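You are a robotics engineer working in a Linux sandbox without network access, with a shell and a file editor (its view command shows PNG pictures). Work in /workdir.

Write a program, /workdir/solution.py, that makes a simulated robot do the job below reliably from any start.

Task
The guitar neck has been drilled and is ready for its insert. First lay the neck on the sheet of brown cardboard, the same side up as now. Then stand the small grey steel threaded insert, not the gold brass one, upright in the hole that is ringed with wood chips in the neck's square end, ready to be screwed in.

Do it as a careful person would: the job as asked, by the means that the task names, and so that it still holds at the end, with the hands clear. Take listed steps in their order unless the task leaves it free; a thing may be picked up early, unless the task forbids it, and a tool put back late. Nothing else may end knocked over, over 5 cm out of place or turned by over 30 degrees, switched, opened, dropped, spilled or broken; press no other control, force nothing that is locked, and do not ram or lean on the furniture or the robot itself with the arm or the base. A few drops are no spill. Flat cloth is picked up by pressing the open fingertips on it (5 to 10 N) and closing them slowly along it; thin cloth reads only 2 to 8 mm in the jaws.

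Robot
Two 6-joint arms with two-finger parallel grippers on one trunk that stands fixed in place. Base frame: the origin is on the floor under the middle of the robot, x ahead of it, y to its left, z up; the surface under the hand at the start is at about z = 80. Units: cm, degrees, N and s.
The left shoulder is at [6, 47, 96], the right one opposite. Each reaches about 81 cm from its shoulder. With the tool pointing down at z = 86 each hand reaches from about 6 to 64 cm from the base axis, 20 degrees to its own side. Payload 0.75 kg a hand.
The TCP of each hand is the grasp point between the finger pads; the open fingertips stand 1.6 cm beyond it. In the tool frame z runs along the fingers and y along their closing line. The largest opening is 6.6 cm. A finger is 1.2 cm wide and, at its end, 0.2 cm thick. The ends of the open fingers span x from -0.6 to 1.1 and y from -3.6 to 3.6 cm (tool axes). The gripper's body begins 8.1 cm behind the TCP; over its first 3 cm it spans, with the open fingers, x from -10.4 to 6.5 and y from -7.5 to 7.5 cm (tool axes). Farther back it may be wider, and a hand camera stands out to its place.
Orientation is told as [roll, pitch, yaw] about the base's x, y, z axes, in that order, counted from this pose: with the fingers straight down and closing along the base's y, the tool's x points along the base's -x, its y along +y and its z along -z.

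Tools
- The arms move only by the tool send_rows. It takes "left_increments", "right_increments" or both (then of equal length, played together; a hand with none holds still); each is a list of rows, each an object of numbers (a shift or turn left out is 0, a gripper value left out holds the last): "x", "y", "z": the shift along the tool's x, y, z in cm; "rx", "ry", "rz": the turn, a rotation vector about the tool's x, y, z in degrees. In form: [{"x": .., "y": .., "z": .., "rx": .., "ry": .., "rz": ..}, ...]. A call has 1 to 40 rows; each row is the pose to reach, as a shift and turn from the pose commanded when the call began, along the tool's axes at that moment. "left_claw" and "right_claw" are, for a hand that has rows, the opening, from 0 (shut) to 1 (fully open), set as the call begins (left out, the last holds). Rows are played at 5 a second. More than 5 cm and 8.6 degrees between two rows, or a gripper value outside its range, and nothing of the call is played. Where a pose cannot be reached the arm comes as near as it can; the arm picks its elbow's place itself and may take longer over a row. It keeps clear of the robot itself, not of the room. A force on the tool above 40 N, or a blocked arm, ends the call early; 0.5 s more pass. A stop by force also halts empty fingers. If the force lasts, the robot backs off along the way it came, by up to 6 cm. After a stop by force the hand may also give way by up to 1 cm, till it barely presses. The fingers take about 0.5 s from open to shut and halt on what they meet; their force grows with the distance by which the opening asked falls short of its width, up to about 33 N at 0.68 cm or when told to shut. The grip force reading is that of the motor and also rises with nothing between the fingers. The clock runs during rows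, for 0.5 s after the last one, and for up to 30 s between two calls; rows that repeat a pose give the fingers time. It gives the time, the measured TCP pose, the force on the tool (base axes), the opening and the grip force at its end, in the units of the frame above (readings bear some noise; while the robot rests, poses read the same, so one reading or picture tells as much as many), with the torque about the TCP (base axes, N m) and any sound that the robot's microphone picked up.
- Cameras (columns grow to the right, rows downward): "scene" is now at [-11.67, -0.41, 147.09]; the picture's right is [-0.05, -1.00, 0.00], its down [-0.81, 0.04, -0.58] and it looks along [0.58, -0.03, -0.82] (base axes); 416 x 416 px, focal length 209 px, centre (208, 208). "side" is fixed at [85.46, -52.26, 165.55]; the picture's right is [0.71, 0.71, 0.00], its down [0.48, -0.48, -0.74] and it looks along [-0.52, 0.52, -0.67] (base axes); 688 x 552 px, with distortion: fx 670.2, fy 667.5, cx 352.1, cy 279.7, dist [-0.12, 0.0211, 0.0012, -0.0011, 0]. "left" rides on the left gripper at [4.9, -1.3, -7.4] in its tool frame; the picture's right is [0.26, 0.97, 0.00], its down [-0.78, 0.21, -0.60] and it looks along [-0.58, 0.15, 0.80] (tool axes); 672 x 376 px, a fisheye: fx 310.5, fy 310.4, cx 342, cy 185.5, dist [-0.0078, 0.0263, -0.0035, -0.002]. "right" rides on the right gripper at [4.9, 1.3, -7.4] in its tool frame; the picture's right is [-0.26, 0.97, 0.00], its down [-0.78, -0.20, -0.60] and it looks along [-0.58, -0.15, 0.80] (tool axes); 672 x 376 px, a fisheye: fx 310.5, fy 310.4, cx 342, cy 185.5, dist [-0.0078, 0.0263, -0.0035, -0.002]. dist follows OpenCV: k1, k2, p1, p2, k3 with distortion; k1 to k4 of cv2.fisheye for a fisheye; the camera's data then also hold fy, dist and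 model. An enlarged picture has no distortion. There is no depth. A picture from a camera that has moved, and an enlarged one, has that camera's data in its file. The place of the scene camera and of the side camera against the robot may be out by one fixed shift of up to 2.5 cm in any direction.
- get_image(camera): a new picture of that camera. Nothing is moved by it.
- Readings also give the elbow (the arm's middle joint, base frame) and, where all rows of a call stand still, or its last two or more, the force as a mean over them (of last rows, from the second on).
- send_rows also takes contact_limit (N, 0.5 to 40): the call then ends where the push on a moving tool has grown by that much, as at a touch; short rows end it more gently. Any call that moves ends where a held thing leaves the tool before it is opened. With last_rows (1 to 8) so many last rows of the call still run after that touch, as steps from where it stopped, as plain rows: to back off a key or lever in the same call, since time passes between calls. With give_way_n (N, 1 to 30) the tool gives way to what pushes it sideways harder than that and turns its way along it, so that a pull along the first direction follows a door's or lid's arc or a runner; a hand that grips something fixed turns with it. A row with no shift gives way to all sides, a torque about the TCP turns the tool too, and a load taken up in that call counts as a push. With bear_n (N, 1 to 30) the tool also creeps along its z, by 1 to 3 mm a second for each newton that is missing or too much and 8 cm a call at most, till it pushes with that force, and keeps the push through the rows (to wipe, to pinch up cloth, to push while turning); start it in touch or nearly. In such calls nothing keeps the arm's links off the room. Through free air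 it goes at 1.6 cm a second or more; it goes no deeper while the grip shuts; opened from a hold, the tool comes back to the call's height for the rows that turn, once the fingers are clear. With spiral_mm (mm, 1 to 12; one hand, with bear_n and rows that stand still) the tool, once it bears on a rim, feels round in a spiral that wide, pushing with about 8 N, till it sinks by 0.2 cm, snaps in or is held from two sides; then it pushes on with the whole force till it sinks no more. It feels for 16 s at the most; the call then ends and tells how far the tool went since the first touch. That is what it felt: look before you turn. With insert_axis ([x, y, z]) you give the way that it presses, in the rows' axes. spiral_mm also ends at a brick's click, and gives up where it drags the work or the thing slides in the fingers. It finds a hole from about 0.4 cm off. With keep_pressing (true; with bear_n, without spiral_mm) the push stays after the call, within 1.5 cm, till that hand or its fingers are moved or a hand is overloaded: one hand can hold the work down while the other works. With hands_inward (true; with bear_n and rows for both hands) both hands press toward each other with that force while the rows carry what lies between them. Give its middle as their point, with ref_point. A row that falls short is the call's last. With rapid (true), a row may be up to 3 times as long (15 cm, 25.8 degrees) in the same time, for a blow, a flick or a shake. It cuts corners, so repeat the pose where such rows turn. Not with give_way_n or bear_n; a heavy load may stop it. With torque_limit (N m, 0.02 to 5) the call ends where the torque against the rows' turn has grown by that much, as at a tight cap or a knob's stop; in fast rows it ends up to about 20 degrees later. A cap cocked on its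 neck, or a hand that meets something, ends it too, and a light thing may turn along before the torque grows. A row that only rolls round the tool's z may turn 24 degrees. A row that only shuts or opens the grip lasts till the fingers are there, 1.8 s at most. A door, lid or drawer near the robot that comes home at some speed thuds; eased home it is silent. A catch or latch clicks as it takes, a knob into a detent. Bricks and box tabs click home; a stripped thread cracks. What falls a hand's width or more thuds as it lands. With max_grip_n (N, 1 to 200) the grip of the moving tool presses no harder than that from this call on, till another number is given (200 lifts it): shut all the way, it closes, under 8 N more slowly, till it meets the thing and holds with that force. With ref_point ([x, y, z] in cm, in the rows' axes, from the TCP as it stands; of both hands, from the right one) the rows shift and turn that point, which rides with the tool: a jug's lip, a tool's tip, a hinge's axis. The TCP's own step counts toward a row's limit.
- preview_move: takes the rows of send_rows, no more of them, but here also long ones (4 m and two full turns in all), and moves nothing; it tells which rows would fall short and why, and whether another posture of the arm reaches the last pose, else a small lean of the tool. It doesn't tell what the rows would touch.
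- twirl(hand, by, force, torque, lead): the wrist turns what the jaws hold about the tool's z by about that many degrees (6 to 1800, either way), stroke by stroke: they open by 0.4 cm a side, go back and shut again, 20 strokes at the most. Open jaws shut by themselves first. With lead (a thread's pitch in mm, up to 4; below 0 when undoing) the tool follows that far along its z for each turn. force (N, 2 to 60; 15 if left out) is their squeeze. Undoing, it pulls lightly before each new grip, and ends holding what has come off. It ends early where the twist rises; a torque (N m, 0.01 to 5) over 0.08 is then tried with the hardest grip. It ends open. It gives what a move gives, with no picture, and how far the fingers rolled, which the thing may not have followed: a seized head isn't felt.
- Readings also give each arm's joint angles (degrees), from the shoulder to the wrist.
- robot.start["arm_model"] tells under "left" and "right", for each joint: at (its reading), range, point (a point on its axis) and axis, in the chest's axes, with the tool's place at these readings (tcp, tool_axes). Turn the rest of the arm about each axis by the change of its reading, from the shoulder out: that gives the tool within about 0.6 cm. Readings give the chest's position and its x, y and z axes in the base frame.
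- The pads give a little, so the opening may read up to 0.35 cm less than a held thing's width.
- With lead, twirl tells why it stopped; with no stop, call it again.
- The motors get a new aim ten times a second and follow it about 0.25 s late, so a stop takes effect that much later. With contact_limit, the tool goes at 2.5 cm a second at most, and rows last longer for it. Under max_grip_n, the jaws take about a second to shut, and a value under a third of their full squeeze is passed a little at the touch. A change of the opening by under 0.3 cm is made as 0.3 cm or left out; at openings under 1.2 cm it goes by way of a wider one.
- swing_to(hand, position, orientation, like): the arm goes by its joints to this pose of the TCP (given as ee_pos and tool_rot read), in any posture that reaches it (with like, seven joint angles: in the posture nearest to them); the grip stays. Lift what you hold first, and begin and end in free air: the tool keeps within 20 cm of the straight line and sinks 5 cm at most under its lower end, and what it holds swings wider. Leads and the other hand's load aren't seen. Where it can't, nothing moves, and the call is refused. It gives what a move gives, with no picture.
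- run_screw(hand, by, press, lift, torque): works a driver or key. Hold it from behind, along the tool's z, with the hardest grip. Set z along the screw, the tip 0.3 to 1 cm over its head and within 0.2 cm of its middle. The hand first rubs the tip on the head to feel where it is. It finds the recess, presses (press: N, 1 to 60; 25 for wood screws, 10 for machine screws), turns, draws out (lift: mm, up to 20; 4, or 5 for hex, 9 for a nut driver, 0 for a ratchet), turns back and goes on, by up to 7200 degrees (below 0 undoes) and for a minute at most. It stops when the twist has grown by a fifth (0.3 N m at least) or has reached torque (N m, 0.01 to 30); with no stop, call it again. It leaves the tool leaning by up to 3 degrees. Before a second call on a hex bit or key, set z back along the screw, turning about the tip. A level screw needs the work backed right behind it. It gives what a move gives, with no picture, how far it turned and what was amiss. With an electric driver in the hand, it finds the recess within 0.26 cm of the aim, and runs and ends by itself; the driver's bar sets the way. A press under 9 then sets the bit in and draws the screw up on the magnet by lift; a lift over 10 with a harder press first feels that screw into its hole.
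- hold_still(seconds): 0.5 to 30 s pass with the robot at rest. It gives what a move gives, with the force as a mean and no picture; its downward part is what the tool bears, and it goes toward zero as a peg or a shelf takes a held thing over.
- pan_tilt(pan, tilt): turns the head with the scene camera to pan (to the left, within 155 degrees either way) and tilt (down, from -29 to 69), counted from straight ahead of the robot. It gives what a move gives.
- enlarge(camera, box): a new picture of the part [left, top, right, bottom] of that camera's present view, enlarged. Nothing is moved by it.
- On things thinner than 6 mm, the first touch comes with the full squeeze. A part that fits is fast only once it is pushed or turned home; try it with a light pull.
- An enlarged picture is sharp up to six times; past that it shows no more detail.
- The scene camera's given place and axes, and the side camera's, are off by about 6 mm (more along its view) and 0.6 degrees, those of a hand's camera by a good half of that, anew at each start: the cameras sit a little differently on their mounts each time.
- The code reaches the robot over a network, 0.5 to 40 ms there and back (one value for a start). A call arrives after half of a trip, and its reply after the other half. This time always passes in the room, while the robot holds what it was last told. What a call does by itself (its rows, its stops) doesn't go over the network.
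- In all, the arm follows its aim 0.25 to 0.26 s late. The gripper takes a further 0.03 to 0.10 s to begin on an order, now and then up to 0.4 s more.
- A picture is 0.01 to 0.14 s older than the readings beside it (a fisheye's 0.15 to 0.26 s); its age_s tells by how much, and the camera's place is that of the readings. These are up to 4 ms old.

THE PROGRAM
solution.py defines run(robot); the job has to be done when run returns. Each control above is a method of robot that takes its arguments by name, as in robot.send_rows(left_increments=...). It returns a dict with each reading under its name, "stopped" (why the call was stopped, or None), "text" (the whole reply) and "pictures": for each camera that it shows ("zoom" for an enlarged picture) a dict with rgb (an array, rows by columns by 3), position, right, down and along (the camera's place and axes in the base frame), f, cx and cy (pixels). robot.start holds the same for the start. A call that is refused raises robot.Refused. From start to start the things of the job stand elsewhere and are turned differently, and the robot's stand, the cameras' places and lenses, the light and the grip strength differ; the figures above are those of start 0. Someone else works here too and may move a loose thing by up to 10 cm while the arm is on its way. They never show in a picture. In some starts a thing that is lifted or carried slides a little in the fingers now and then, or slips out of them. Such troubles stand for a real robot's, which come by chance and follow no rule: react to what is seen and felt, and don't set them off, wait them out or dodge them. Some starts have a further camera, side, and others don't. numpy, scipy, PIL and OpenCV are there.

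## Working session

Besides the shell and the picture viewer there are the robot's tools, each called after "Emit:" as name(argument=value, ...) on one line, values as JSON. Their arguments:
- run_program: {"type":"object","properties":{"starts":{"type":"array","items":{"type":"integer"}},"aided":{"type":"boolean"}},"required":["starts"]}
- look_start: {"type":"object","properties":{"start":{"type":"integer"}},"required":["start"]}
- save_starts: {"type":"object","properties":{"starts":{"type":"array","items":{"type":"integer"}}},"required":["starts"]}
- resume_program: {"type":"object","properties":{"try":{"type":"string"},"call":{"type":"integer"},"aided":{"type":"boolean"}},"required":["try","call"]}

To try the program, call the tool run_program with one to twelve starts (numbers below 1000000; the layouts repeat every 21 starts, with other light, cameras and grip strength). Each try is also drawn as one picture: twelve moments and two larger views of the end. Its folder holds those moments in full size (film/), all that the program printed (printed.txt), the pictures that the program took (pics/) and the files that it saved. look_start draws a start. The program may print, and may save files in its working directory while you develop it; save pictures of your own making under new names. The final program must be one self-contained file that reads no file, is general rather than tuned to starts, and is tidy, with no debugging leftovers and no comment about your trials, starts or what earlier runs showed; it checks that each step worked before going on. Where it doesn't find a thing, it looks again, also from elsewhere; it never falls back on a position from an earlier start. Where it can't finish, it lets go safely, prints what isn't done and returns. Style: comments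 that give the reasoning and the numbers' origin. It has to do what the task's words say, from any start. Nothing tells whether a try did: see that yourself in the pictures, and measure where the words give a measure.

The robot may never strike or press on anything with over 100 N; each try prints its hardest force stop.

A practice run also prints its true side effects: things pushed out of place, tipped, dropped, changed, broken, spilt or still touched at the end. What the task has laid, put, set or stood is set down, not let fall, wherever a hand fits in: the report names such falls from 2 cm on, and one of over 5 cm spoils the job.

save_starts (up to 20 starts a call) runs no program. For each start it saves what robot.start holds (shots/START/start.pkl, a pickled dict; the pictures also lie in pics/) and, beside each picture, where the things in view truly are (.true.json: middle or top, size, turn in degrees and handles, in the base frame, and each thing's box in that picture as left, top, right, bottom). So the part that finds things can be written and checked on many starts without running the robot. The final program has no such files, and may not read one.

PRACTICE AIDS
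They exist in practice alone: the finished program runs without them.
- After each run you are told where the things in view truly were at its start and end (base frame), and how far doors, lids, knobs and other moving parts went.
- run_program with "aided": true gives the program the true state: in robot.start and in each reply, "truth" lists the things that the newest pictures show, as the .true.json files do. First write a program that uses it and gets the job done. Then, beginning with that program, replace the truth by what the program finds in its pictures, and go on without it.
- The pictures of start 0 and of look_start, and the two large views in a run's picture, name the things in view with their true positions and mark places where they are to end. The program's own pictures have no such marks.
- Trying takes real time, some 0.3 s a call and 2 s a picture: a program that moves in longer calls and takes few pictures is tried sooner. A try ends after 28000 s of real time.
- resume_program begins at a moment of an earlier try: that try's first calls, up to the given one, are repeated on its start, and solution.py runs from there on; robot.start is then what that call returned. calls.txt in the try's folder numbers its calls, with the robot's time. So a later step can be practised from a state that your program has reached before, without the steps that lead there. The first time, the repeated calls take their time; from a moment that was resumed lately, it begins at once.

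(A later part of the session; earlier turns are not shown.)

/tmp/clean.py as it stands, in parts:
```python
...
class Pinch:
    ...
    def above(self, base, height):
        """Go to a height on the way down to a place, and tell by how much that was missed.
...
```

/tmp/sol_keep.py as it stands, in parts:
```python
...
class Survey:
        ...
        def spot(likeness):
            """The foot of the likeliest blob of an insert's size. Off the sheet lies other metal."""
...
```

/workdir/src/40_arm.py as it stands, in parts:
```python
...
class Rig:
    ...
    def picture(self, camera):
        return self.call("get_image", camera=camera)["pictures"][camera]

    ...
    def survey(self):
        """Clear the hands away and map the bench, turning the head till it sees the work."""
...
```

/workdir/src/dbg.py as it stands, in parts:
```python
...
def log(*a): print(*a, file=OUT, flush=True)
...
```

```bash
cd /workdir; cp -r src dev/src_039; cat > src/10_geo.py <<'E'
"""Lay the guitar neck on the cardboard, then stand the steel insert in its hole.

The head camera maps the bench from above. Each hand matches its own pictures to that
map, which takes out what the motor readings and the camera mounts are off by. Both hands
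carry the neck; one hand then takes the insert and steers it into the hole by sight.
Every step ends with a new look at the bench, which decides what is done next.

Units are cm, degrees and N, in the base frame unless a comment says otherwise.
"""
import contextlib
import copy
import itertools

import cv2
import numpy as np
from scipy.optimize import least_squares, minimize
from scipy.spatial.transform import Rotation

# The bench's height is given with the task. The sizes of the work are measured on pictures
# of it; where it lies is always found anew.
BENCH_Z = 80.0
SHEET_Z = 80.4
SHEET_SIZE = np.array([78.0, 34.6])     # the width is taken at the ends of its bowed edge
NECK_HEIGHT = 2.7
NECK_TOP = SHEET_Z + NECK_HEIGHT        # once it lies on the sheet
FINGERBOARD = 0.6                       # the height of the dark stripe at the foot of its sides
# Along the neck, distances count from the hole toward the head: (distance, half width).
NECK_OUTLINE = np.array([[-5.6, 2.8], [7, 2.65], [41.3, 2.2], [43, 2.3], [45.3, 3.7],
                         [57, 2.9], [58.5, 1.0]])
NECK_MIDDLE = NECK_OUTLINE[[0, -1], 0].mean()
NECK_RIM = np.vstack([NECK_OUTLINE, NECK_OUTLINE * [1, -1]])
TUNERS = np.array([[d, side * w] for d, w in ((46.55, 2.15), (50.55, 1.97), (54.55, 1.8))
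                   for side in (-1, 1)])
INSERT_RADIUS, INSERT_HEIGHT = 0.6, 1.3
SOCKET_FLATS = 0.6                      # the hexagon in the insert's top, across its flats
HOLE_RADIUS = 0.527

UP = np.array([0.0, 0.0, 1.0])
DOWN = np.diag([-1.0, 1.0, -1.0])       # the tool's axes at orientation [0, 0, 0]


class Trouble(Exception):
    """A step did not work. The caller looks again and has another go."""


# ---------------------------------------------------------------- geometry

def turn(vector):
    return Rotation.from_rotvec(vector, degrees=True).as_matrix()


def rotvec(matrix):
    return Rotation.from_matrix(matrix).as_rotvec(degrees=True)


def nearest_rotation(matrix):
    u, _, vt = np.linalg.svd(matrix)
    return u @ vt


def norm(vector):
    return np.linalg.norm(vector, axis=-1)


def unit(vector):
    vector = np.asarray(vector, float)
    return vector / norm(vector)[..., None]


def over(value, limit):
    return np.maximum(value - limit, 0)


def heading(vector):
    return np.degrees(np.arctan2(vector[1], vector[0]))


def tilt_of(axis):
    return np.degrees(np.arccos(np.clip(axis[2], -1, 1)))


def tipping(axis):
    """The shortest turn that takes the vertical to this axis."""
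    pivot = np.cross(UP, axis)
    return turn(pivot * tilt_of(axis) / (norm(pivot) + 1e-9))


def at_height(xy, z):
    xy = np.asarray(xy, float)[..., :2]
    return np.concatenate([xy, np.broadcast_to(z, xy.shape[:-1])[..., None]], -1)


def leaning(azimuth, lean):
    """Tool axes with the fingers leaning toward an azimuth and closing level."""
    return turn(azimuth * UP) @ turn([0, -lean, 0]) @ DOWN


class Frame:
    """Where a flat-lying thing is: an origin and the heading of its long axis."""

    def __init__(self, origin, yaw):
        self.origin, self.yaw = np.array(origin[:2], float), float(yaw)
        self.axes = turn(yaw * UP)[:2, :2]

    def world(self, local):
        return self.origin + np.asarray(local, float) @ self.axes.T

    def local(self, points):
        return (np.asarray(points, float)[..., :2] - self.origin) @ self.axes


def inside_sheet(sheet, points):
    """How far points lie inside the sheet's edge (below 0: outside)."""
    return (SHEET_SIZE / 2 - np.abs(sheet.local(points))).min(-1)


def half_width(along):
    return np.interp(along, *NECK_OUTLINE.T)


def outside_neck(neck, points):
    """How far points lie from the neck's outline (below 0: on the neck)."""
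    along, across = np.moveaxis(neck.local(points), -1, 0)
    beyond = np.maximum(NECK_OUTLINE[0, 0] - along, along - NECK_OUTLINE[-1, 0])
    return np.maximum(np.abs(across) - half_width(along), beyond)


def surface_z(sheet, points):
    return np.where(inside_sheet(sheet, points) > 0, SHEET_Z, BENCH_Z)


# ---------------------------------------------------------------- pictures

class View:
    """A picture with its camera: pinhole, or fisheye for a hand's whole picture."""

    def __init__(self, picture):
        self.rgb = picture["rgb"]
        self.pos = np.array(picture["position"], float)
        self.axes = nearest_rotation(np.array([picture[k] for k in ("right", "down", "along")]).T)
        self.focal = np.array([picture["f"], picture.get("fy", picture["f"])])
        self.centre = np.array([picture["cx"], picture["cy"]])
        self.fisheye = picture["dist"] if picture.get("model") == "fisheye" else None

    def moved(self, pivot, shift, rotation):
        other = copy.copy(self)
        other.pos = pivot + shift + rotation @ (self.pos - pivot)
        other.axes = rotation @ self.axes
        return other

    def pixels_per_cm(self, point):
        return self.focal[0] / norm(point - self.pos)

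    def stretch(self, angle):
        return 1 + sum(k * angle ** (2 * i + 2) for i, k in enumerate(self.fisheye))

    def project(self, points):
        q = (np.asarray(points, float) - self.pos) @ self.axes
        if self.fisheye is None:
            return q[..., :2] / np.maximum(q[..., 2:], 1e-3) * self.focal + self.centre
        radius = norm(q[..., :2])[..., None] + 1e-9
        angle = np.minimum(np.arctan2(radius, q[..., 2:]), 1.5)   # the lens model folds back later
        return q[..., :2] / radius * angle * self.stretch(angle) * self.focal + self.centre

    def ray(self, pixels):
        xy = (np.asarray(pixels, float) - self.centre) / self.focal
        radius = norm(xy)[..., None] + 1e-9
        angle = np.arctan(radius)
        if self.fisheye is not None:
            for _ in range(8):
                angle = radius / self.stretch(angle)
        return np.concatenate([xy / radius * np.sin(angle), np.cos(angle)], -1) @ self.axes.T

    def on_level(self, pixels, z):
        ray = self.ray(pixels)
        return self.pos + ray * (z - self.pos[2]) / ray[..., 2:]

    def relevel(self, point, z):
        """The place at height z that this camera sees in line with the point."""
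        return self.on_level(self.project(point), z)

    def sample(self, points):
        """The colours at a grid of points, and how many pixels each lies inside the border."""
        uv = self.project(points).astype(np.float32)
        inset = np.minimum(uv, np.array(self.rgb.shape[1::-1]) - 1 - uv).min(-1)
        colours = cv2.remap(self.rgb, uv[..., 0], uv[..., 1], cv2.INTER_LINEAR,
                            borderMode=cv2.BORDER_REPLICATE)
        return colours.astype(np.float32), inset


def grid(low, high, step):
    """The xy of a top-down picture whose rows run along x and columns along y."""
    lines = [np.arange(*limits) for limits in zip(low, high, np.broadcast_to(step, 2))]
    return np.stack(np.meshgrid(*lines, indexing="ij"), -1)


def blur(image, sigma):
    return cv2.GaussianBlur(image.astype(np.float32), (0, 0), sigma)


def disc(radius):
    return cv2.getStructuringElement(cv2.MORPH_ELLIPSE, (2 * radius + 1,) * 2)


def shrunk(mask):
    return cv2.erode(mask.astype(np.uint8), np.ones((3, 3), np.uint8)) > 0


def brightness(rgb):
    """In logarithms, so that contrasts read the same in any light; the 8 tames dark grain."""
    return np.log(rgb[..., :2].mean(-1).astype(np.float32) + 8)


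def ratio(rgb, a, b):
    """One channel against another, likewise: (0, 1) tells redness and (1, 2) yellowness."""
    return np.log((rgb[..., a] + np.float32(8)) / (rgb[..., b] + np.float32(8)))


def bare_ground(rgb):
    """Wood or card, as against the black arms, the grey floor and coloured tools."""
    red = rgb[..., 0]
    lit = red > 0.4 * np.percentile(red, 90)
    return lit & (red > 1.25 * rgb[..., 2]) & (red > 0.96 * rgb[..., 1])


def peak(image):
    return np.unravel_index(np.argmax(image), image.shape)


def peaks(image, spacing, floor):
    """Local maxima over a floor, the highest first."""
    top = cv2.dilate(image, np.ones((spacing, spacing), np.uint8))
    found = np.argwhere((image == top) & (image > floor))
    return sorted(map(tuple, found), key=lambda index: -image[index])
E
cat > src/20_map.py <<'E'


# ---------------------------------------------------------------- the head camera's map

MAP_LOW, MAP_HIGH = (10, -76), (92, 82)     # the part of the bench that the arms can work on
MAP_STEP = 0.1                              # about the detail that an enlarged picture holds


class NeckMarks:
    """What marks the neck out on the map: a pale bar from the hole to six dark tuner holes."""

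    def __init__(self, survey, top):
        self.xy = grid(MAP_LOW, MAP_HIGH, MAP_STEP)
        rgb, seen = survey.colours(at_height(self.xy, top))
        rgb[~seen] = np.median(rgb[seen], 0)
        light = brightness(rgb)
        self.red, self.yellow = ratio(rgb, 0, 1), blur(ratio(rgb, 1, 2), 4)
        self.dots = blur(light, 7) - blur(light, 2.5)           # tuned to holes 1 cm wide
        self.chips = blur(self.red, 12) - blur(self.red, 40)    # tuned to a patch 5 cm wide
        self.tuners = self.dots * (self.chips < 0.04)
        # The size may be 6 % out: the camera's height by 3 cm, the spot among the chips by 2.
        self.yaws, scales = np.arange(0, 360, 0.2), np.arange(0.94, 1.06, 0.004)
        turned = np.array([Frame((0, 0), yaw).world(TUNERS) for yaw in self.yaws])
        self.patterns = turned[:, None] * scales[:, None, None]

    def value(self, image, points):
        index = np.round((points - self.xy[0, 0]) / MAP_STEP).astype(int)
        index = np.clip(index, 0, np.array(image.shape[:2]) - 1)
        return image[index[..., 0], index[..., 1]]

    def ringed_holes(self):
        """In each patch of chips, the spot that is dark but not red like shaded chips."""
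        hollow, nearby = self.dots - blur(self.red, 3), grid((-1.2, -1.2), (1.21, 1.21), MAP_STEP)
        return [self.xy[patch] + nearby[peak(self.value(hollow, self.xy[patch] + nearby))]
                for patch in peaks(self.chips, 51, 0.04)[:12]]

    def bare_holes(self):
        """Any dark spot in wood, in case the chips have fallen off."""
        in_wood = self.dots * (blur(self.red, 15) > 0.05)
        return [self.xy[spot] for spot in peaks(in_wood, 15, 0.2)[:100]]

    def pale_wood(self, neck):
        """The shaft is 0.1 to 0.3 less yellow than the bench or card beside it, but not grey."""
        lines = neck.world(grid((6, -6), (40, 6.1), (2, 6)))
        shaft, beside = lines[:, 1], lines[:, ::2]
        paler = self.value(self.yellow, beside).max(1) - self.value(self.yellow, shaft)
        return min(np.median(paler), np.median(self.value(self.red, shaft))) > 0.05

    def fit(self, hole):
        """The best tuner holes to go with a hole. The fourth best of six counts: two may hide."""
        ratings = np.sort(self.value(self.tuners, hole + self.patterns), -1)[..., 2]
        best = peak(ratings)
        rating = ratings[best] * self.pale_wood(Frame(hole, self.yaws[best[0]]))
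        return rating, hole, hole + self.patterns[best]

    def dark_middle(self, point):
        """The centre of darkness of the hole near a point."""
        for reach in (0.7, 0.6, 0.6):
            near = point + grid((-1, -1), (1.01, 1.01), MAP_STEP)
            darkness = np.maximum(self.value(self.dots, near) - 0.1, 1e-6)
            weight = darkness * (norm(near - point) < reach)
            point = (self.value(self.xy, near) * weight[..., None]).sum((0, 1)) / weight.sum()
        return point

    def holes(self):
        """The hole and the tuner holes that show: on the map, and in the neck's own frame."""
        for candidates in (self.ringed_holes, self.bare_holes):
            fits = [self.fit(hole) for hole in candidates()]
            rating, hole, six = max(fits, key=lambda fit: fit[0], default=(0, None, None))
            if rating > 0.55:               # tuner holes rate about 0.9, wood grain 0.3
                shown = self.value(self.dots, six) > 0.6 * rating
                found = np.array([self.dark_middle(point) for point in [hole, *six[shown]]])
                return found, np.vstack([[0, 0], TUNERS[shown]])
        raise Trouble("the neck is not to be seen")


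class Survey:
    """Pictures of the bench from one place, and what is found in them."""

    def __init__(self, views):
        self.views, self.eye = views, views[0].pos.copy()
        self.sheet = self.neck = self.steel = self.brass = None

    def colours(self, points):
        """The pictures' colours at points, blended where they overlap, and which are seen."""
        total, weights = 0, 0
        for view in self.views:
            colours, inset = view.sample(points)
            weight = np.clip(inset / 20, 0, 1).astype(np.float32)
            total, weights = total + colours * weight[..., None], weights + weight
        return total / np.maximum(weights, 1e-6)[..., None], weights > 0

    def lower_camera(self, by):
        self.eye[2] -= by
        for view in self.views:
            view.pos = self.eye.copy()

    def relevel(self, xy, z, new_z):
        eye = self.eye
        return eye[:2] + (xy - eye[:2]) * (eye[2] - new_z) / (eye[2] - z)

    def neck_on_sheet(self):
        return inside_sheet(self.sheet, self.neck.world(NECK_RIM)).min() > 0

    def find_sheet(self):
        """The rectangle of the sheet's size that is more like card inside than outside.

        Card is about 0.15 yellower than the bench, and its flutes run across the bench's grain.
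        """
        rgb, seen = self.colours(at_height(grid(MAP_LOW, MAP_HIGH, MAP_STEP), SHEET_Z))
        slope_x, slope_y = (blur(np.abs(g), 3) for g in np.gradient(blur(brightness(rgb), 1.2)))
        card = blur(ratio(rgb, 1, 2), 2) + 0.1 * (slope_y - slope_x) / (slope_y + slope_x + 1e-5)
        brown = seen & (blur(ratio(rgb, 0, 2), 2) > 0.3)
        layers, step = np.dstack([card, brown])[::2, ::2].astype(np.float32), 2 * MAP_STEP
        size = layers.shape[1::-1]
        half_x, half_y = np.round(SHEET_SIZE[::-1] / 2 / step).astype(int)
        best = 0.45                         # 1 would be a full step along all four sides
        for yaw in np.arange(-25, 25.1, 0.5):       # it lies lengthwise on the narrow bench
            warp = cv2.getRotationMatrix2D((size[0] / 2, size[1] / 2), yaw, 1)
            image, valid = cv2.split(cv2.warpAffine(layers, warp, size))
            score = 0
            for axis, half, box in ((0, half_x, (2 * half_y, 5)), (1, half_y, (5, 2 * half_x))):
                rise = np.roll(image, -4, axis) - np.roll(image, 4, axis)
                rise *= np.minimum(np.roll(valid, -4, axis), np.roll(valid, 4, axis)) > 0.99
                edge = cv2.blur(np.clip(rise / 0.15, -1, 1), box, borderType=cv2.BORDER_CONSTANT)
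                score = score + (np.roll(edge, half, axis) - np.roll(edge, -half, axis)) / 4
            row, col = peak(score)
            if score[row, col] > best:
                pixel = cv2.invertAffineTransform(warp) @ [col, row, 1]
                best, self.sheet = score[row, col], Frame(MAP_LOW + step * pixel[::-1], 90 - yaw)
        if self.sheet is None:
            raise Trouble("the cardboard sheet is not to be seen")

    def find_neck(self, ground):
        """Place the neck that lies at this height. Returns its apparent over its true length."""
        found, own = NeckMarks(self, ground + NECK_HEIGHT).holes()
        gain = np.polyfit(own @ [1, 1j], found @ [1, 1j], 1)[0]     # scale and turn in one
        # Chips or the insert may hide the hole, so the neck is placed by its tuner holes, and
        # turned about them till the edge of its dark fingerboard fits.
        necks = [Frame(found[1:].mean(0) - Frame((0, 0), yaw).world(own[1:].mean(0)), yaw)
                 for yaw in np.angle(gain, deg=True) + np.arange(-3, 3, 0.04)]
        along = np.arange(-4.5, 20, 0.2)
        near_side = np.sign(necks[0].local(self.eye)[1]) * half_width(along)
        edges = np.array([neck.world(np.c_[along, near_side]) for neck in necks])
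        dark, pale = (brightness(self.colours(at_height(edges, ground + FINGERBOARD + z))[0])
                      for z in (-0.15, 0.15))
        self.neck = necks[np.argmax((pale - dark).mean(1))]
        return abs(gain)

    def find_inserts(self):
        """Where the steel insert's foot may be and where the brass one's, the likeliest first.

        Colours count against the card's, which takes out the light's cast.
        """
        xy = grid(MAP_LOW, MAP_HIGH, MAP_STEP)
        rgb, seen = self.colours(at_height(xy, SHEET_Z + INSERT_HEIGHT / 2))
        card = seen & (inside_sheet(self.sheet, xy) > 1) & bare_ground(rgb)
        if not card.any():
            return [], []
        layers = (blur(brightness(rgb), 1.5), blur(ratio(rgb, 0, 1), 1.5),
                  blur(ratio(rgb, 1, 2), 1.5))
        light, red, yellow = (layer - np.median(layer[card]) for layer in layers)
        # Black fingers and tools are grey too, at their edges most of all.
        black = cv2.morphologyEx((light < -1.5).astype(np.uint8), cv2.MORPH_OPEN, disc(10))
        usable = seen & (light > -1.5) & (cv2.dilate(black, disc(8)) == 0)
        # Steel is 0.15 less red and 0.45 less yellow than card; the pale neck is only the latter.
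        steel = np.minimum(-red / 0.15, -yellow / 0.45)
        # Brass is 0.3 more yellow than card; so are chips, but they are far redder as well.
        brass = np.minimum(yellow / 0.3, (0.2 - red) / 0.15)
        return self.feet_in(usable & (steel > 0.55)), self.feet_in(usable & (brass > 0.55))

    def feet_in(self, mask):
        """The blobs of an insert's size: seen at a slant, a whole one covers about 2 cm2."""
        *_, boxes, middles = cv2.connectedComponentsWithStats(mask.astype(np.uint8))
        spots = []
        for box, middle in zip(boxes[1:], middles[1:]):
            area, length = box[4] * MAP_STEP ** 2, box[2:4].max() * MAP_STEP
            foot = self.foot_of(MAP_LOW + MAP_STEP * middle[::-1])
            # On the sheet the neck may hide most of it. Off the sheet lies other metal, so a
            # blob there must be whole, and no farther out than someone may have moved it.
            astray = over(0, inside_sheet(self.sheet, foot))
            sized = (1.1 if astray else 0.3) < area < 3.5 and length < 3
            tuner_hole = norm(self.neck.local(foot) - TUNERS).min() < 1.2
            if sized and astray < 12 and not tuner_hole:
                spots.append((min(area, 1.5) - 0.3 * astray, *foot))
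        return [np.array(spot[1:]) for spot in sorted(spots, reverse=True)]

    def foot_of(self, middle):
        """Where an insert stands whose middle was seen as if it stood on the sheet."""
        level = SHEET_Z + INSERT_HEIGHT / 2
        on_neck = self.relevel(middle, level, level + NECK_HEIGHT)
        if outside_neck(self.neck, on_neck) < -INSERT_RADIUS:
            return at_height(on_neck, NECK_TOP)
        ground = surface_z(self.sheet, middle)
        return at_height(self.relevel(middle, level, ground + INSERT_HEIGHT / 2), ground)
E
cat > src/30_reg.py <<'E'


# ---------------------------------------------------------------- a hand's picture on the map

def grain(rgb, mask):
    """The finest pattern in brightness and in hue, evened out in contrast; 0 off the mask."""
    mask = shrunk(mask)

    def smooth(image, width):
        return blur(image * mask, width) / (blur(mask, width) + 1e-4)

    layers = []
    for image in (brightness(rgb), ratio(rgb, 1, 2)):
        detail = smooth(image, 1.0) - smooth(image, 3.5)
        contrast = np.sqrt(smooth(detail ** 2, 6.0) + 0.008 ** 2)   # 0.008 is the cameras' noise
        layers.append(detail * mask / contrast)
    return np.dstack(layers), mask


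class Patch:
    """The part of the map that a hand's camera sees, at one coarseness."""

    def __init__(self, survey, view, step, margin):
        reach = 2.2 * (view.pos[2] - BENCH_Z)       # farther out the view is too flat to match
        xy = grid(view.pos[:2] - reach - margin, view.pos[:2] + reach + margin, 1.0)
        rows, cols = np.nonzero((view.sample(at_height(xy, BENCH_Z))[1] > 0)
                                & (norm(xy - view.pos[:2]) < reach))
        xy = grid(xy[rows.min(), cols.min()] - margin, xy[rows.max(), cols.max()] + margin, step)
        self.step, self.reach = step, reach
        self.points = at_height(xy, surface_z(survey.sheet, xy))
        rgb, seen = survey.colours(self.points)
        # The neck looks different from the two cameras, and hides what is behind it.
        behind = survey.relevel(xy, BENCH_Z, BENCH_Z + NECK_HEIGHT)
        clear = np.minimum(outside_neck(survey.neck, xy), outside_neck(survey.neck, behind))
        self.flat = seen & (clear > 0.5)
        self.map, self.mask = grain(rgb, self.flat & bare_ground(rgb))

    def seen_by(self, view):
        """A picture laid on the patch, and where it shows bare ground."""
        rgb, inset = view.sample(self.points)
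        usable = (inset > 2) & (norm(self.points[..., :2] - view.pos[:2]) < self.reach)
        ground = np.zeros_like(usable)
        ground[usable] = bare_ground(rgb[usable])
        return rgb, ground

    def refine(self, view, rounds):
        """Gauss-Newton on the camera's six freedoms. Returns the view and the correlation."""
        score = 0.0
        for _ in range(rounds):
            rgb, ground = self.seen_by(view)
            image, mask = grain(rgb, ground & self.flat)
            mask = shrunk(mask & self.mask)
            if mask.sum() * self.step ** 2 < 40:    # cm2; less would match almost anywhere
                return view, 0.0
            slope = np.stack(np.gradient((image + self.map) / 2, self.step, axis=(0, 1)), -1)[mask]
            a, b = image[mask], self.map[mask]
            score = (a * b).sum() / np.sqrt((a * a).sum() * (b * b).sum())
            # A ray's end that sinks by dz also slides along the ground by dz * (x, y) / z.
            arm = (self.points[mask] - view.pos)[:, None]
            sink = -(slope * arm[..., :2]).sum(-1, keepdims=True) / arm[..., 2:]
            by_shift = np.concatenate([slope, sink], -1)
            by_turn = np.radians(np.cross(arm, by_shift))
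            jacobian = np.concatenate([by_shift, by_turn], -1).reshape(-1, 6)
            miss = (a - b).ravel()
            weighted = jacobian.T / (1 + miss ** 2)
            # Noise in the slopes makes the plain step too short, hence the 1.6.
            change = 1.6 * np.linalg.solve(weighted @ jacobian + np.eye(6), weighted @ miss)
            view = view.moved(view.pos, change[:3], turn(change[3:]))
            if np.abs(change).max() < 0.1 * self.step:
                break
        return view, score


def match_to_map(survey, view, pivot, tilts, margin):
    """Where a camera truly is on the map, and the correlation there.

    It tries turns about the pivot and shifts within the margin, then refines the best.
    """
    coarse = Patch(survey, view, 0.35, margin + 2)
    pad, guesses = int(margin / coarse.step), []
    for tilt in itertools.product(tilts, repeat=3):
        tried = view.moved(pivot, 0, turn(tilt))
        image, mask = grain(*coarse.seen_by(tried))
        fit = cv2.matchTemplate(coarse.map, image[pad:-pad, pad:-pad], cv2.TM_CCORR)
        shift = at_height((np.array(peak(fit)) - pad) * coarse.step, 0.0)
        guesses.append((fit.max() / np.sqrt(mask.sum() + 1), tried.moved(pivot, shift, np.eye(3))))
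    guesses.sort(key=lambda guess: -guess[0])
    results = [coarse.refine(guess, 12) for _, guess in guesses[:6]]
    view, score = max(results, key=lambda result: result[1])
    for step in (0.18, 0.09):
        if score > 0.2:                             # below that it is chance
            view, score = Patch(survey, view, step, 1).refine(view, 10)
    return view, score
E
cat > src/35_tips.py <<'E'


# ---------------------------------------------------------------- outlines in a hand's picture

class Edges:
    """Rates how well outlines in space lie on the dark-to-light steps of a picture."""

    def __init__(self, view, image, sigma, contrast):
        rows, cols = np.gradient(blur(image, sigma))
        # A step blurred by sigma has a slope of its contrast over 2.5 sigma.
        self.view, self.slope = view, np.dstack([cols, rows]) * np.float32(2.5 * sigma / contrast)

    def rate(self, outlines):
        """From -1 to 1, for lines that run anticlockwise round something dark."""
        uv = self.view.project(outlines)
        middle = ((uv[..., 1:, :] + uv[..., :-1, :]) / 2).astype(np.float32)
        along = unit(np.diff(uv, axis=-2))
        flat = middle.reshape(-1, *middle.shape[-2:])
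        slope = cv2.remap(self.slope, flat, None, cv2.INTER_LINEAR).reshape(middle.shape)
        return np.tanh(slope[..., 1] * along[..., 0] - slope[..., 0] * along[..., 1]).mean(-1)


def divided(corners, pieces):
    """A line through corners with so many pieces to each side."""
    at = np.linspace(0, len(corners) - 1, (len(corners) - 1) * pieces + 1)
    return np.stack([np.interp(at, range(len(corners)), c) for c in np.transpose(corners)], -1)


def ring(radius, sides):
    angles = np.linspace(0, 2 * np.pi, sides + 1)
    return radius * np.stack([np.cos(angles), np.sin(angles), 0 * angles], -1)


def climb(rate, start, scales):
    """The nearest best fit, and its rating."""
    simplex = np.vstack([np.zeros(len(start)), np.eye(len(start))])
    fit = minimize(lambda x: -rate(start + x * scales), simplex[0], method="Nelder-Mead",
                   options={"initial_simplex": simplex, "xatol": 0.02, "fatol": 1e-4})
    return start + fit.x * scales, -fit.fun


def sight_axes(view, point):
    """Across, across, and along the line of sight to a point, as rows."""
    along = unit(point - view.pos)
    across = unit(np.cross(view.axes[:, 1], along))
    return np.array([across, np.cross(along, across), along])


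def likely_shifts(edges, point, outline, reach):
    """The few shifts across the line of sight that lay an outline round a point best on edges."""
    shifts = grid((-reach, -reach), (reach, reach), 0.025) @ sight_axes(edges.view, point)[:2]
    ratings = np.array([edges.rate(point + row[:, None] + outline) for row in shifts], np.float32)
    return [shifts[index] for index in peaks(ratings, 9, -1)[:4]]


def find_socket(view, guess, reach, axis):
    """The insert's top, by its dark hexagon: centre, axis, and how well it fits.

    The hexagon's known size gives its distance, and its foreshortening gives the tilt.
    """
    sight, image, tipped = sight_axes(view, guess), brightness(view.rgb), tipping(axis)
    # A slanting view squeezes the hexagon, and needs finer edges.
    scale = view.pixels_per_cm(guess) * max(-sight[2] @ axis, 0.2) ** 0.5
    rough, fine = Edges(view, image, 0.035 * scale, 0.3), Edges(view, image, 1.2, 0.4)
    middling = Edges(view, image, 0.014 * scale, 0.4)
    hexagon = divided(ring(SOCKET_FLATS / np.sqrt(3), 6), 10)
    fits = []

    # A fit x is the shift along the three sight axes, the hexagon's spin, and two tilts.
    def axes(x):
        return tipped @ turn([x[4], x[5], 0]) @ turn(x[3] * UP)

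    def outline(x):
        return guess + x[:3] @ sight + hexagon @ axes(x).T

    for shift in likely_shifts(rough, guess, ring(0.53 * SOCKET_FLATS, 18) @ tipped.T, reach):
        spins = [np.r_[sight @ shift, angle, 0, 0] for angle in range(0, 60, 6)]
        x = max(spins, key=lambda x: rough.rate(outline(x)))
        scales = np.array([0.02, 0.02, 0.4, 4, 3, 3])
        for edges in (rough, middling, fine):
            x, rating = climb(lambda x, edges=edges: edges.rate(outline(x)), x, scales)
            scales = scales / 2
        fits.append((rating * (abs(x[2]) < 1.5 + reach), x))
    rating, x = max(fits, key=lambda fit: fit[0])
    return guess + x[:3] @ sight, axes(x) @ UP, rating


def fit_rim(view, middle):
    """The middle of the hole's mouth near a place, and what part of its rim shows between chips.

    The rim's known size gives its distance; the less of it shows, the more the given height
    counts, which is good to about 0.25.
    """
    spokes, radii = ring(1, 120)[1:, None], HOLE_RADIUS + np.arange(-0.2, 0.2, 0.002)[:, None]
    # In red against blue, wood reads about 0.5 and chips 0.9 more; warm light raises both.
    chips = view.sample(middle + spokes * (radii + HOLE_RADIUS))[0]
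    too_red, height = max(0.75, np.median(ratio(chips, 0, 2)) - 0.5), middle[2]

    def misses(x, pixels):
        return norm(view.on_level(pixels, x[2]) - x) - HOLE_RADIUS

    def residuals(x, pixels, width):
        return np.r_[misses(x, pixels) / width, (x[2] - height) / 0.25]

    for width in (0.04, 0.015, 0.008):
        points = middle + spokes * radii
        rgb = cv2.GaussianBlur(view.sample(points)[0], (25, 1), 4)
        light, red = brightness(rgb), ratio(rgb, 0, 2)
        rise = np.gradient(rgb[..., 2], axis=1) * (np.abs(radii[:, 0] - HOLE_RADIUS) < 3 * width)
        spoke, at = np.arange(len(spokes)), rise.argmax(1).clip(20, len(radii) - 21)
        inner, outer = (spoke, at - 20), (spoke, at + 20)
        # On the true rim bare wood meets the shaded wall, or the dark depth of the hole.
        contrast = light[outer] - light[inner]
        clean = (red[outer] < too_red) & (contrast > np.where(red[inner] < too_red, 0.3, 1.2))
        if clean.sum() < 12:
            return middle, 0
        pixels = view.project(points[spoke, at][clean])
        middle = least_squares(residuals, middle, loss="cauchy", args=(pixels, width)).x
    return middle, np.sum(np.abs(misses(middle, pixels)) < 0.015) / len(spokes)


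def find_hole(view, guess, reach, insert):
    """The best rim near a guess, other than the round outline of the insert at this point."""
    # Only bare wood is bright in blue, not chips.
    blue = np.log(view.rgb[..., 2] + np.float32(25))
    edges = Edges(view, blue, 0.03 * view.pixels_per_cm(guess), 0.4)
    rims = [fit_rim(view, view.relevel(guess + shift, guess[2]))
            for shift in likely_shifts(edges, guess, ring(HOLE_RADIUS, 36), reach)]
    apart = [(middle, shown) for middle, shown in rims
             if norm(np.cross(insert - view.pos, unit(middle - view.pos))) > INSERT_RADIUS]
    return max(apart, key=lambda rim: rim[1], default=(guess, 0))
E
```

```text
(no output)
```

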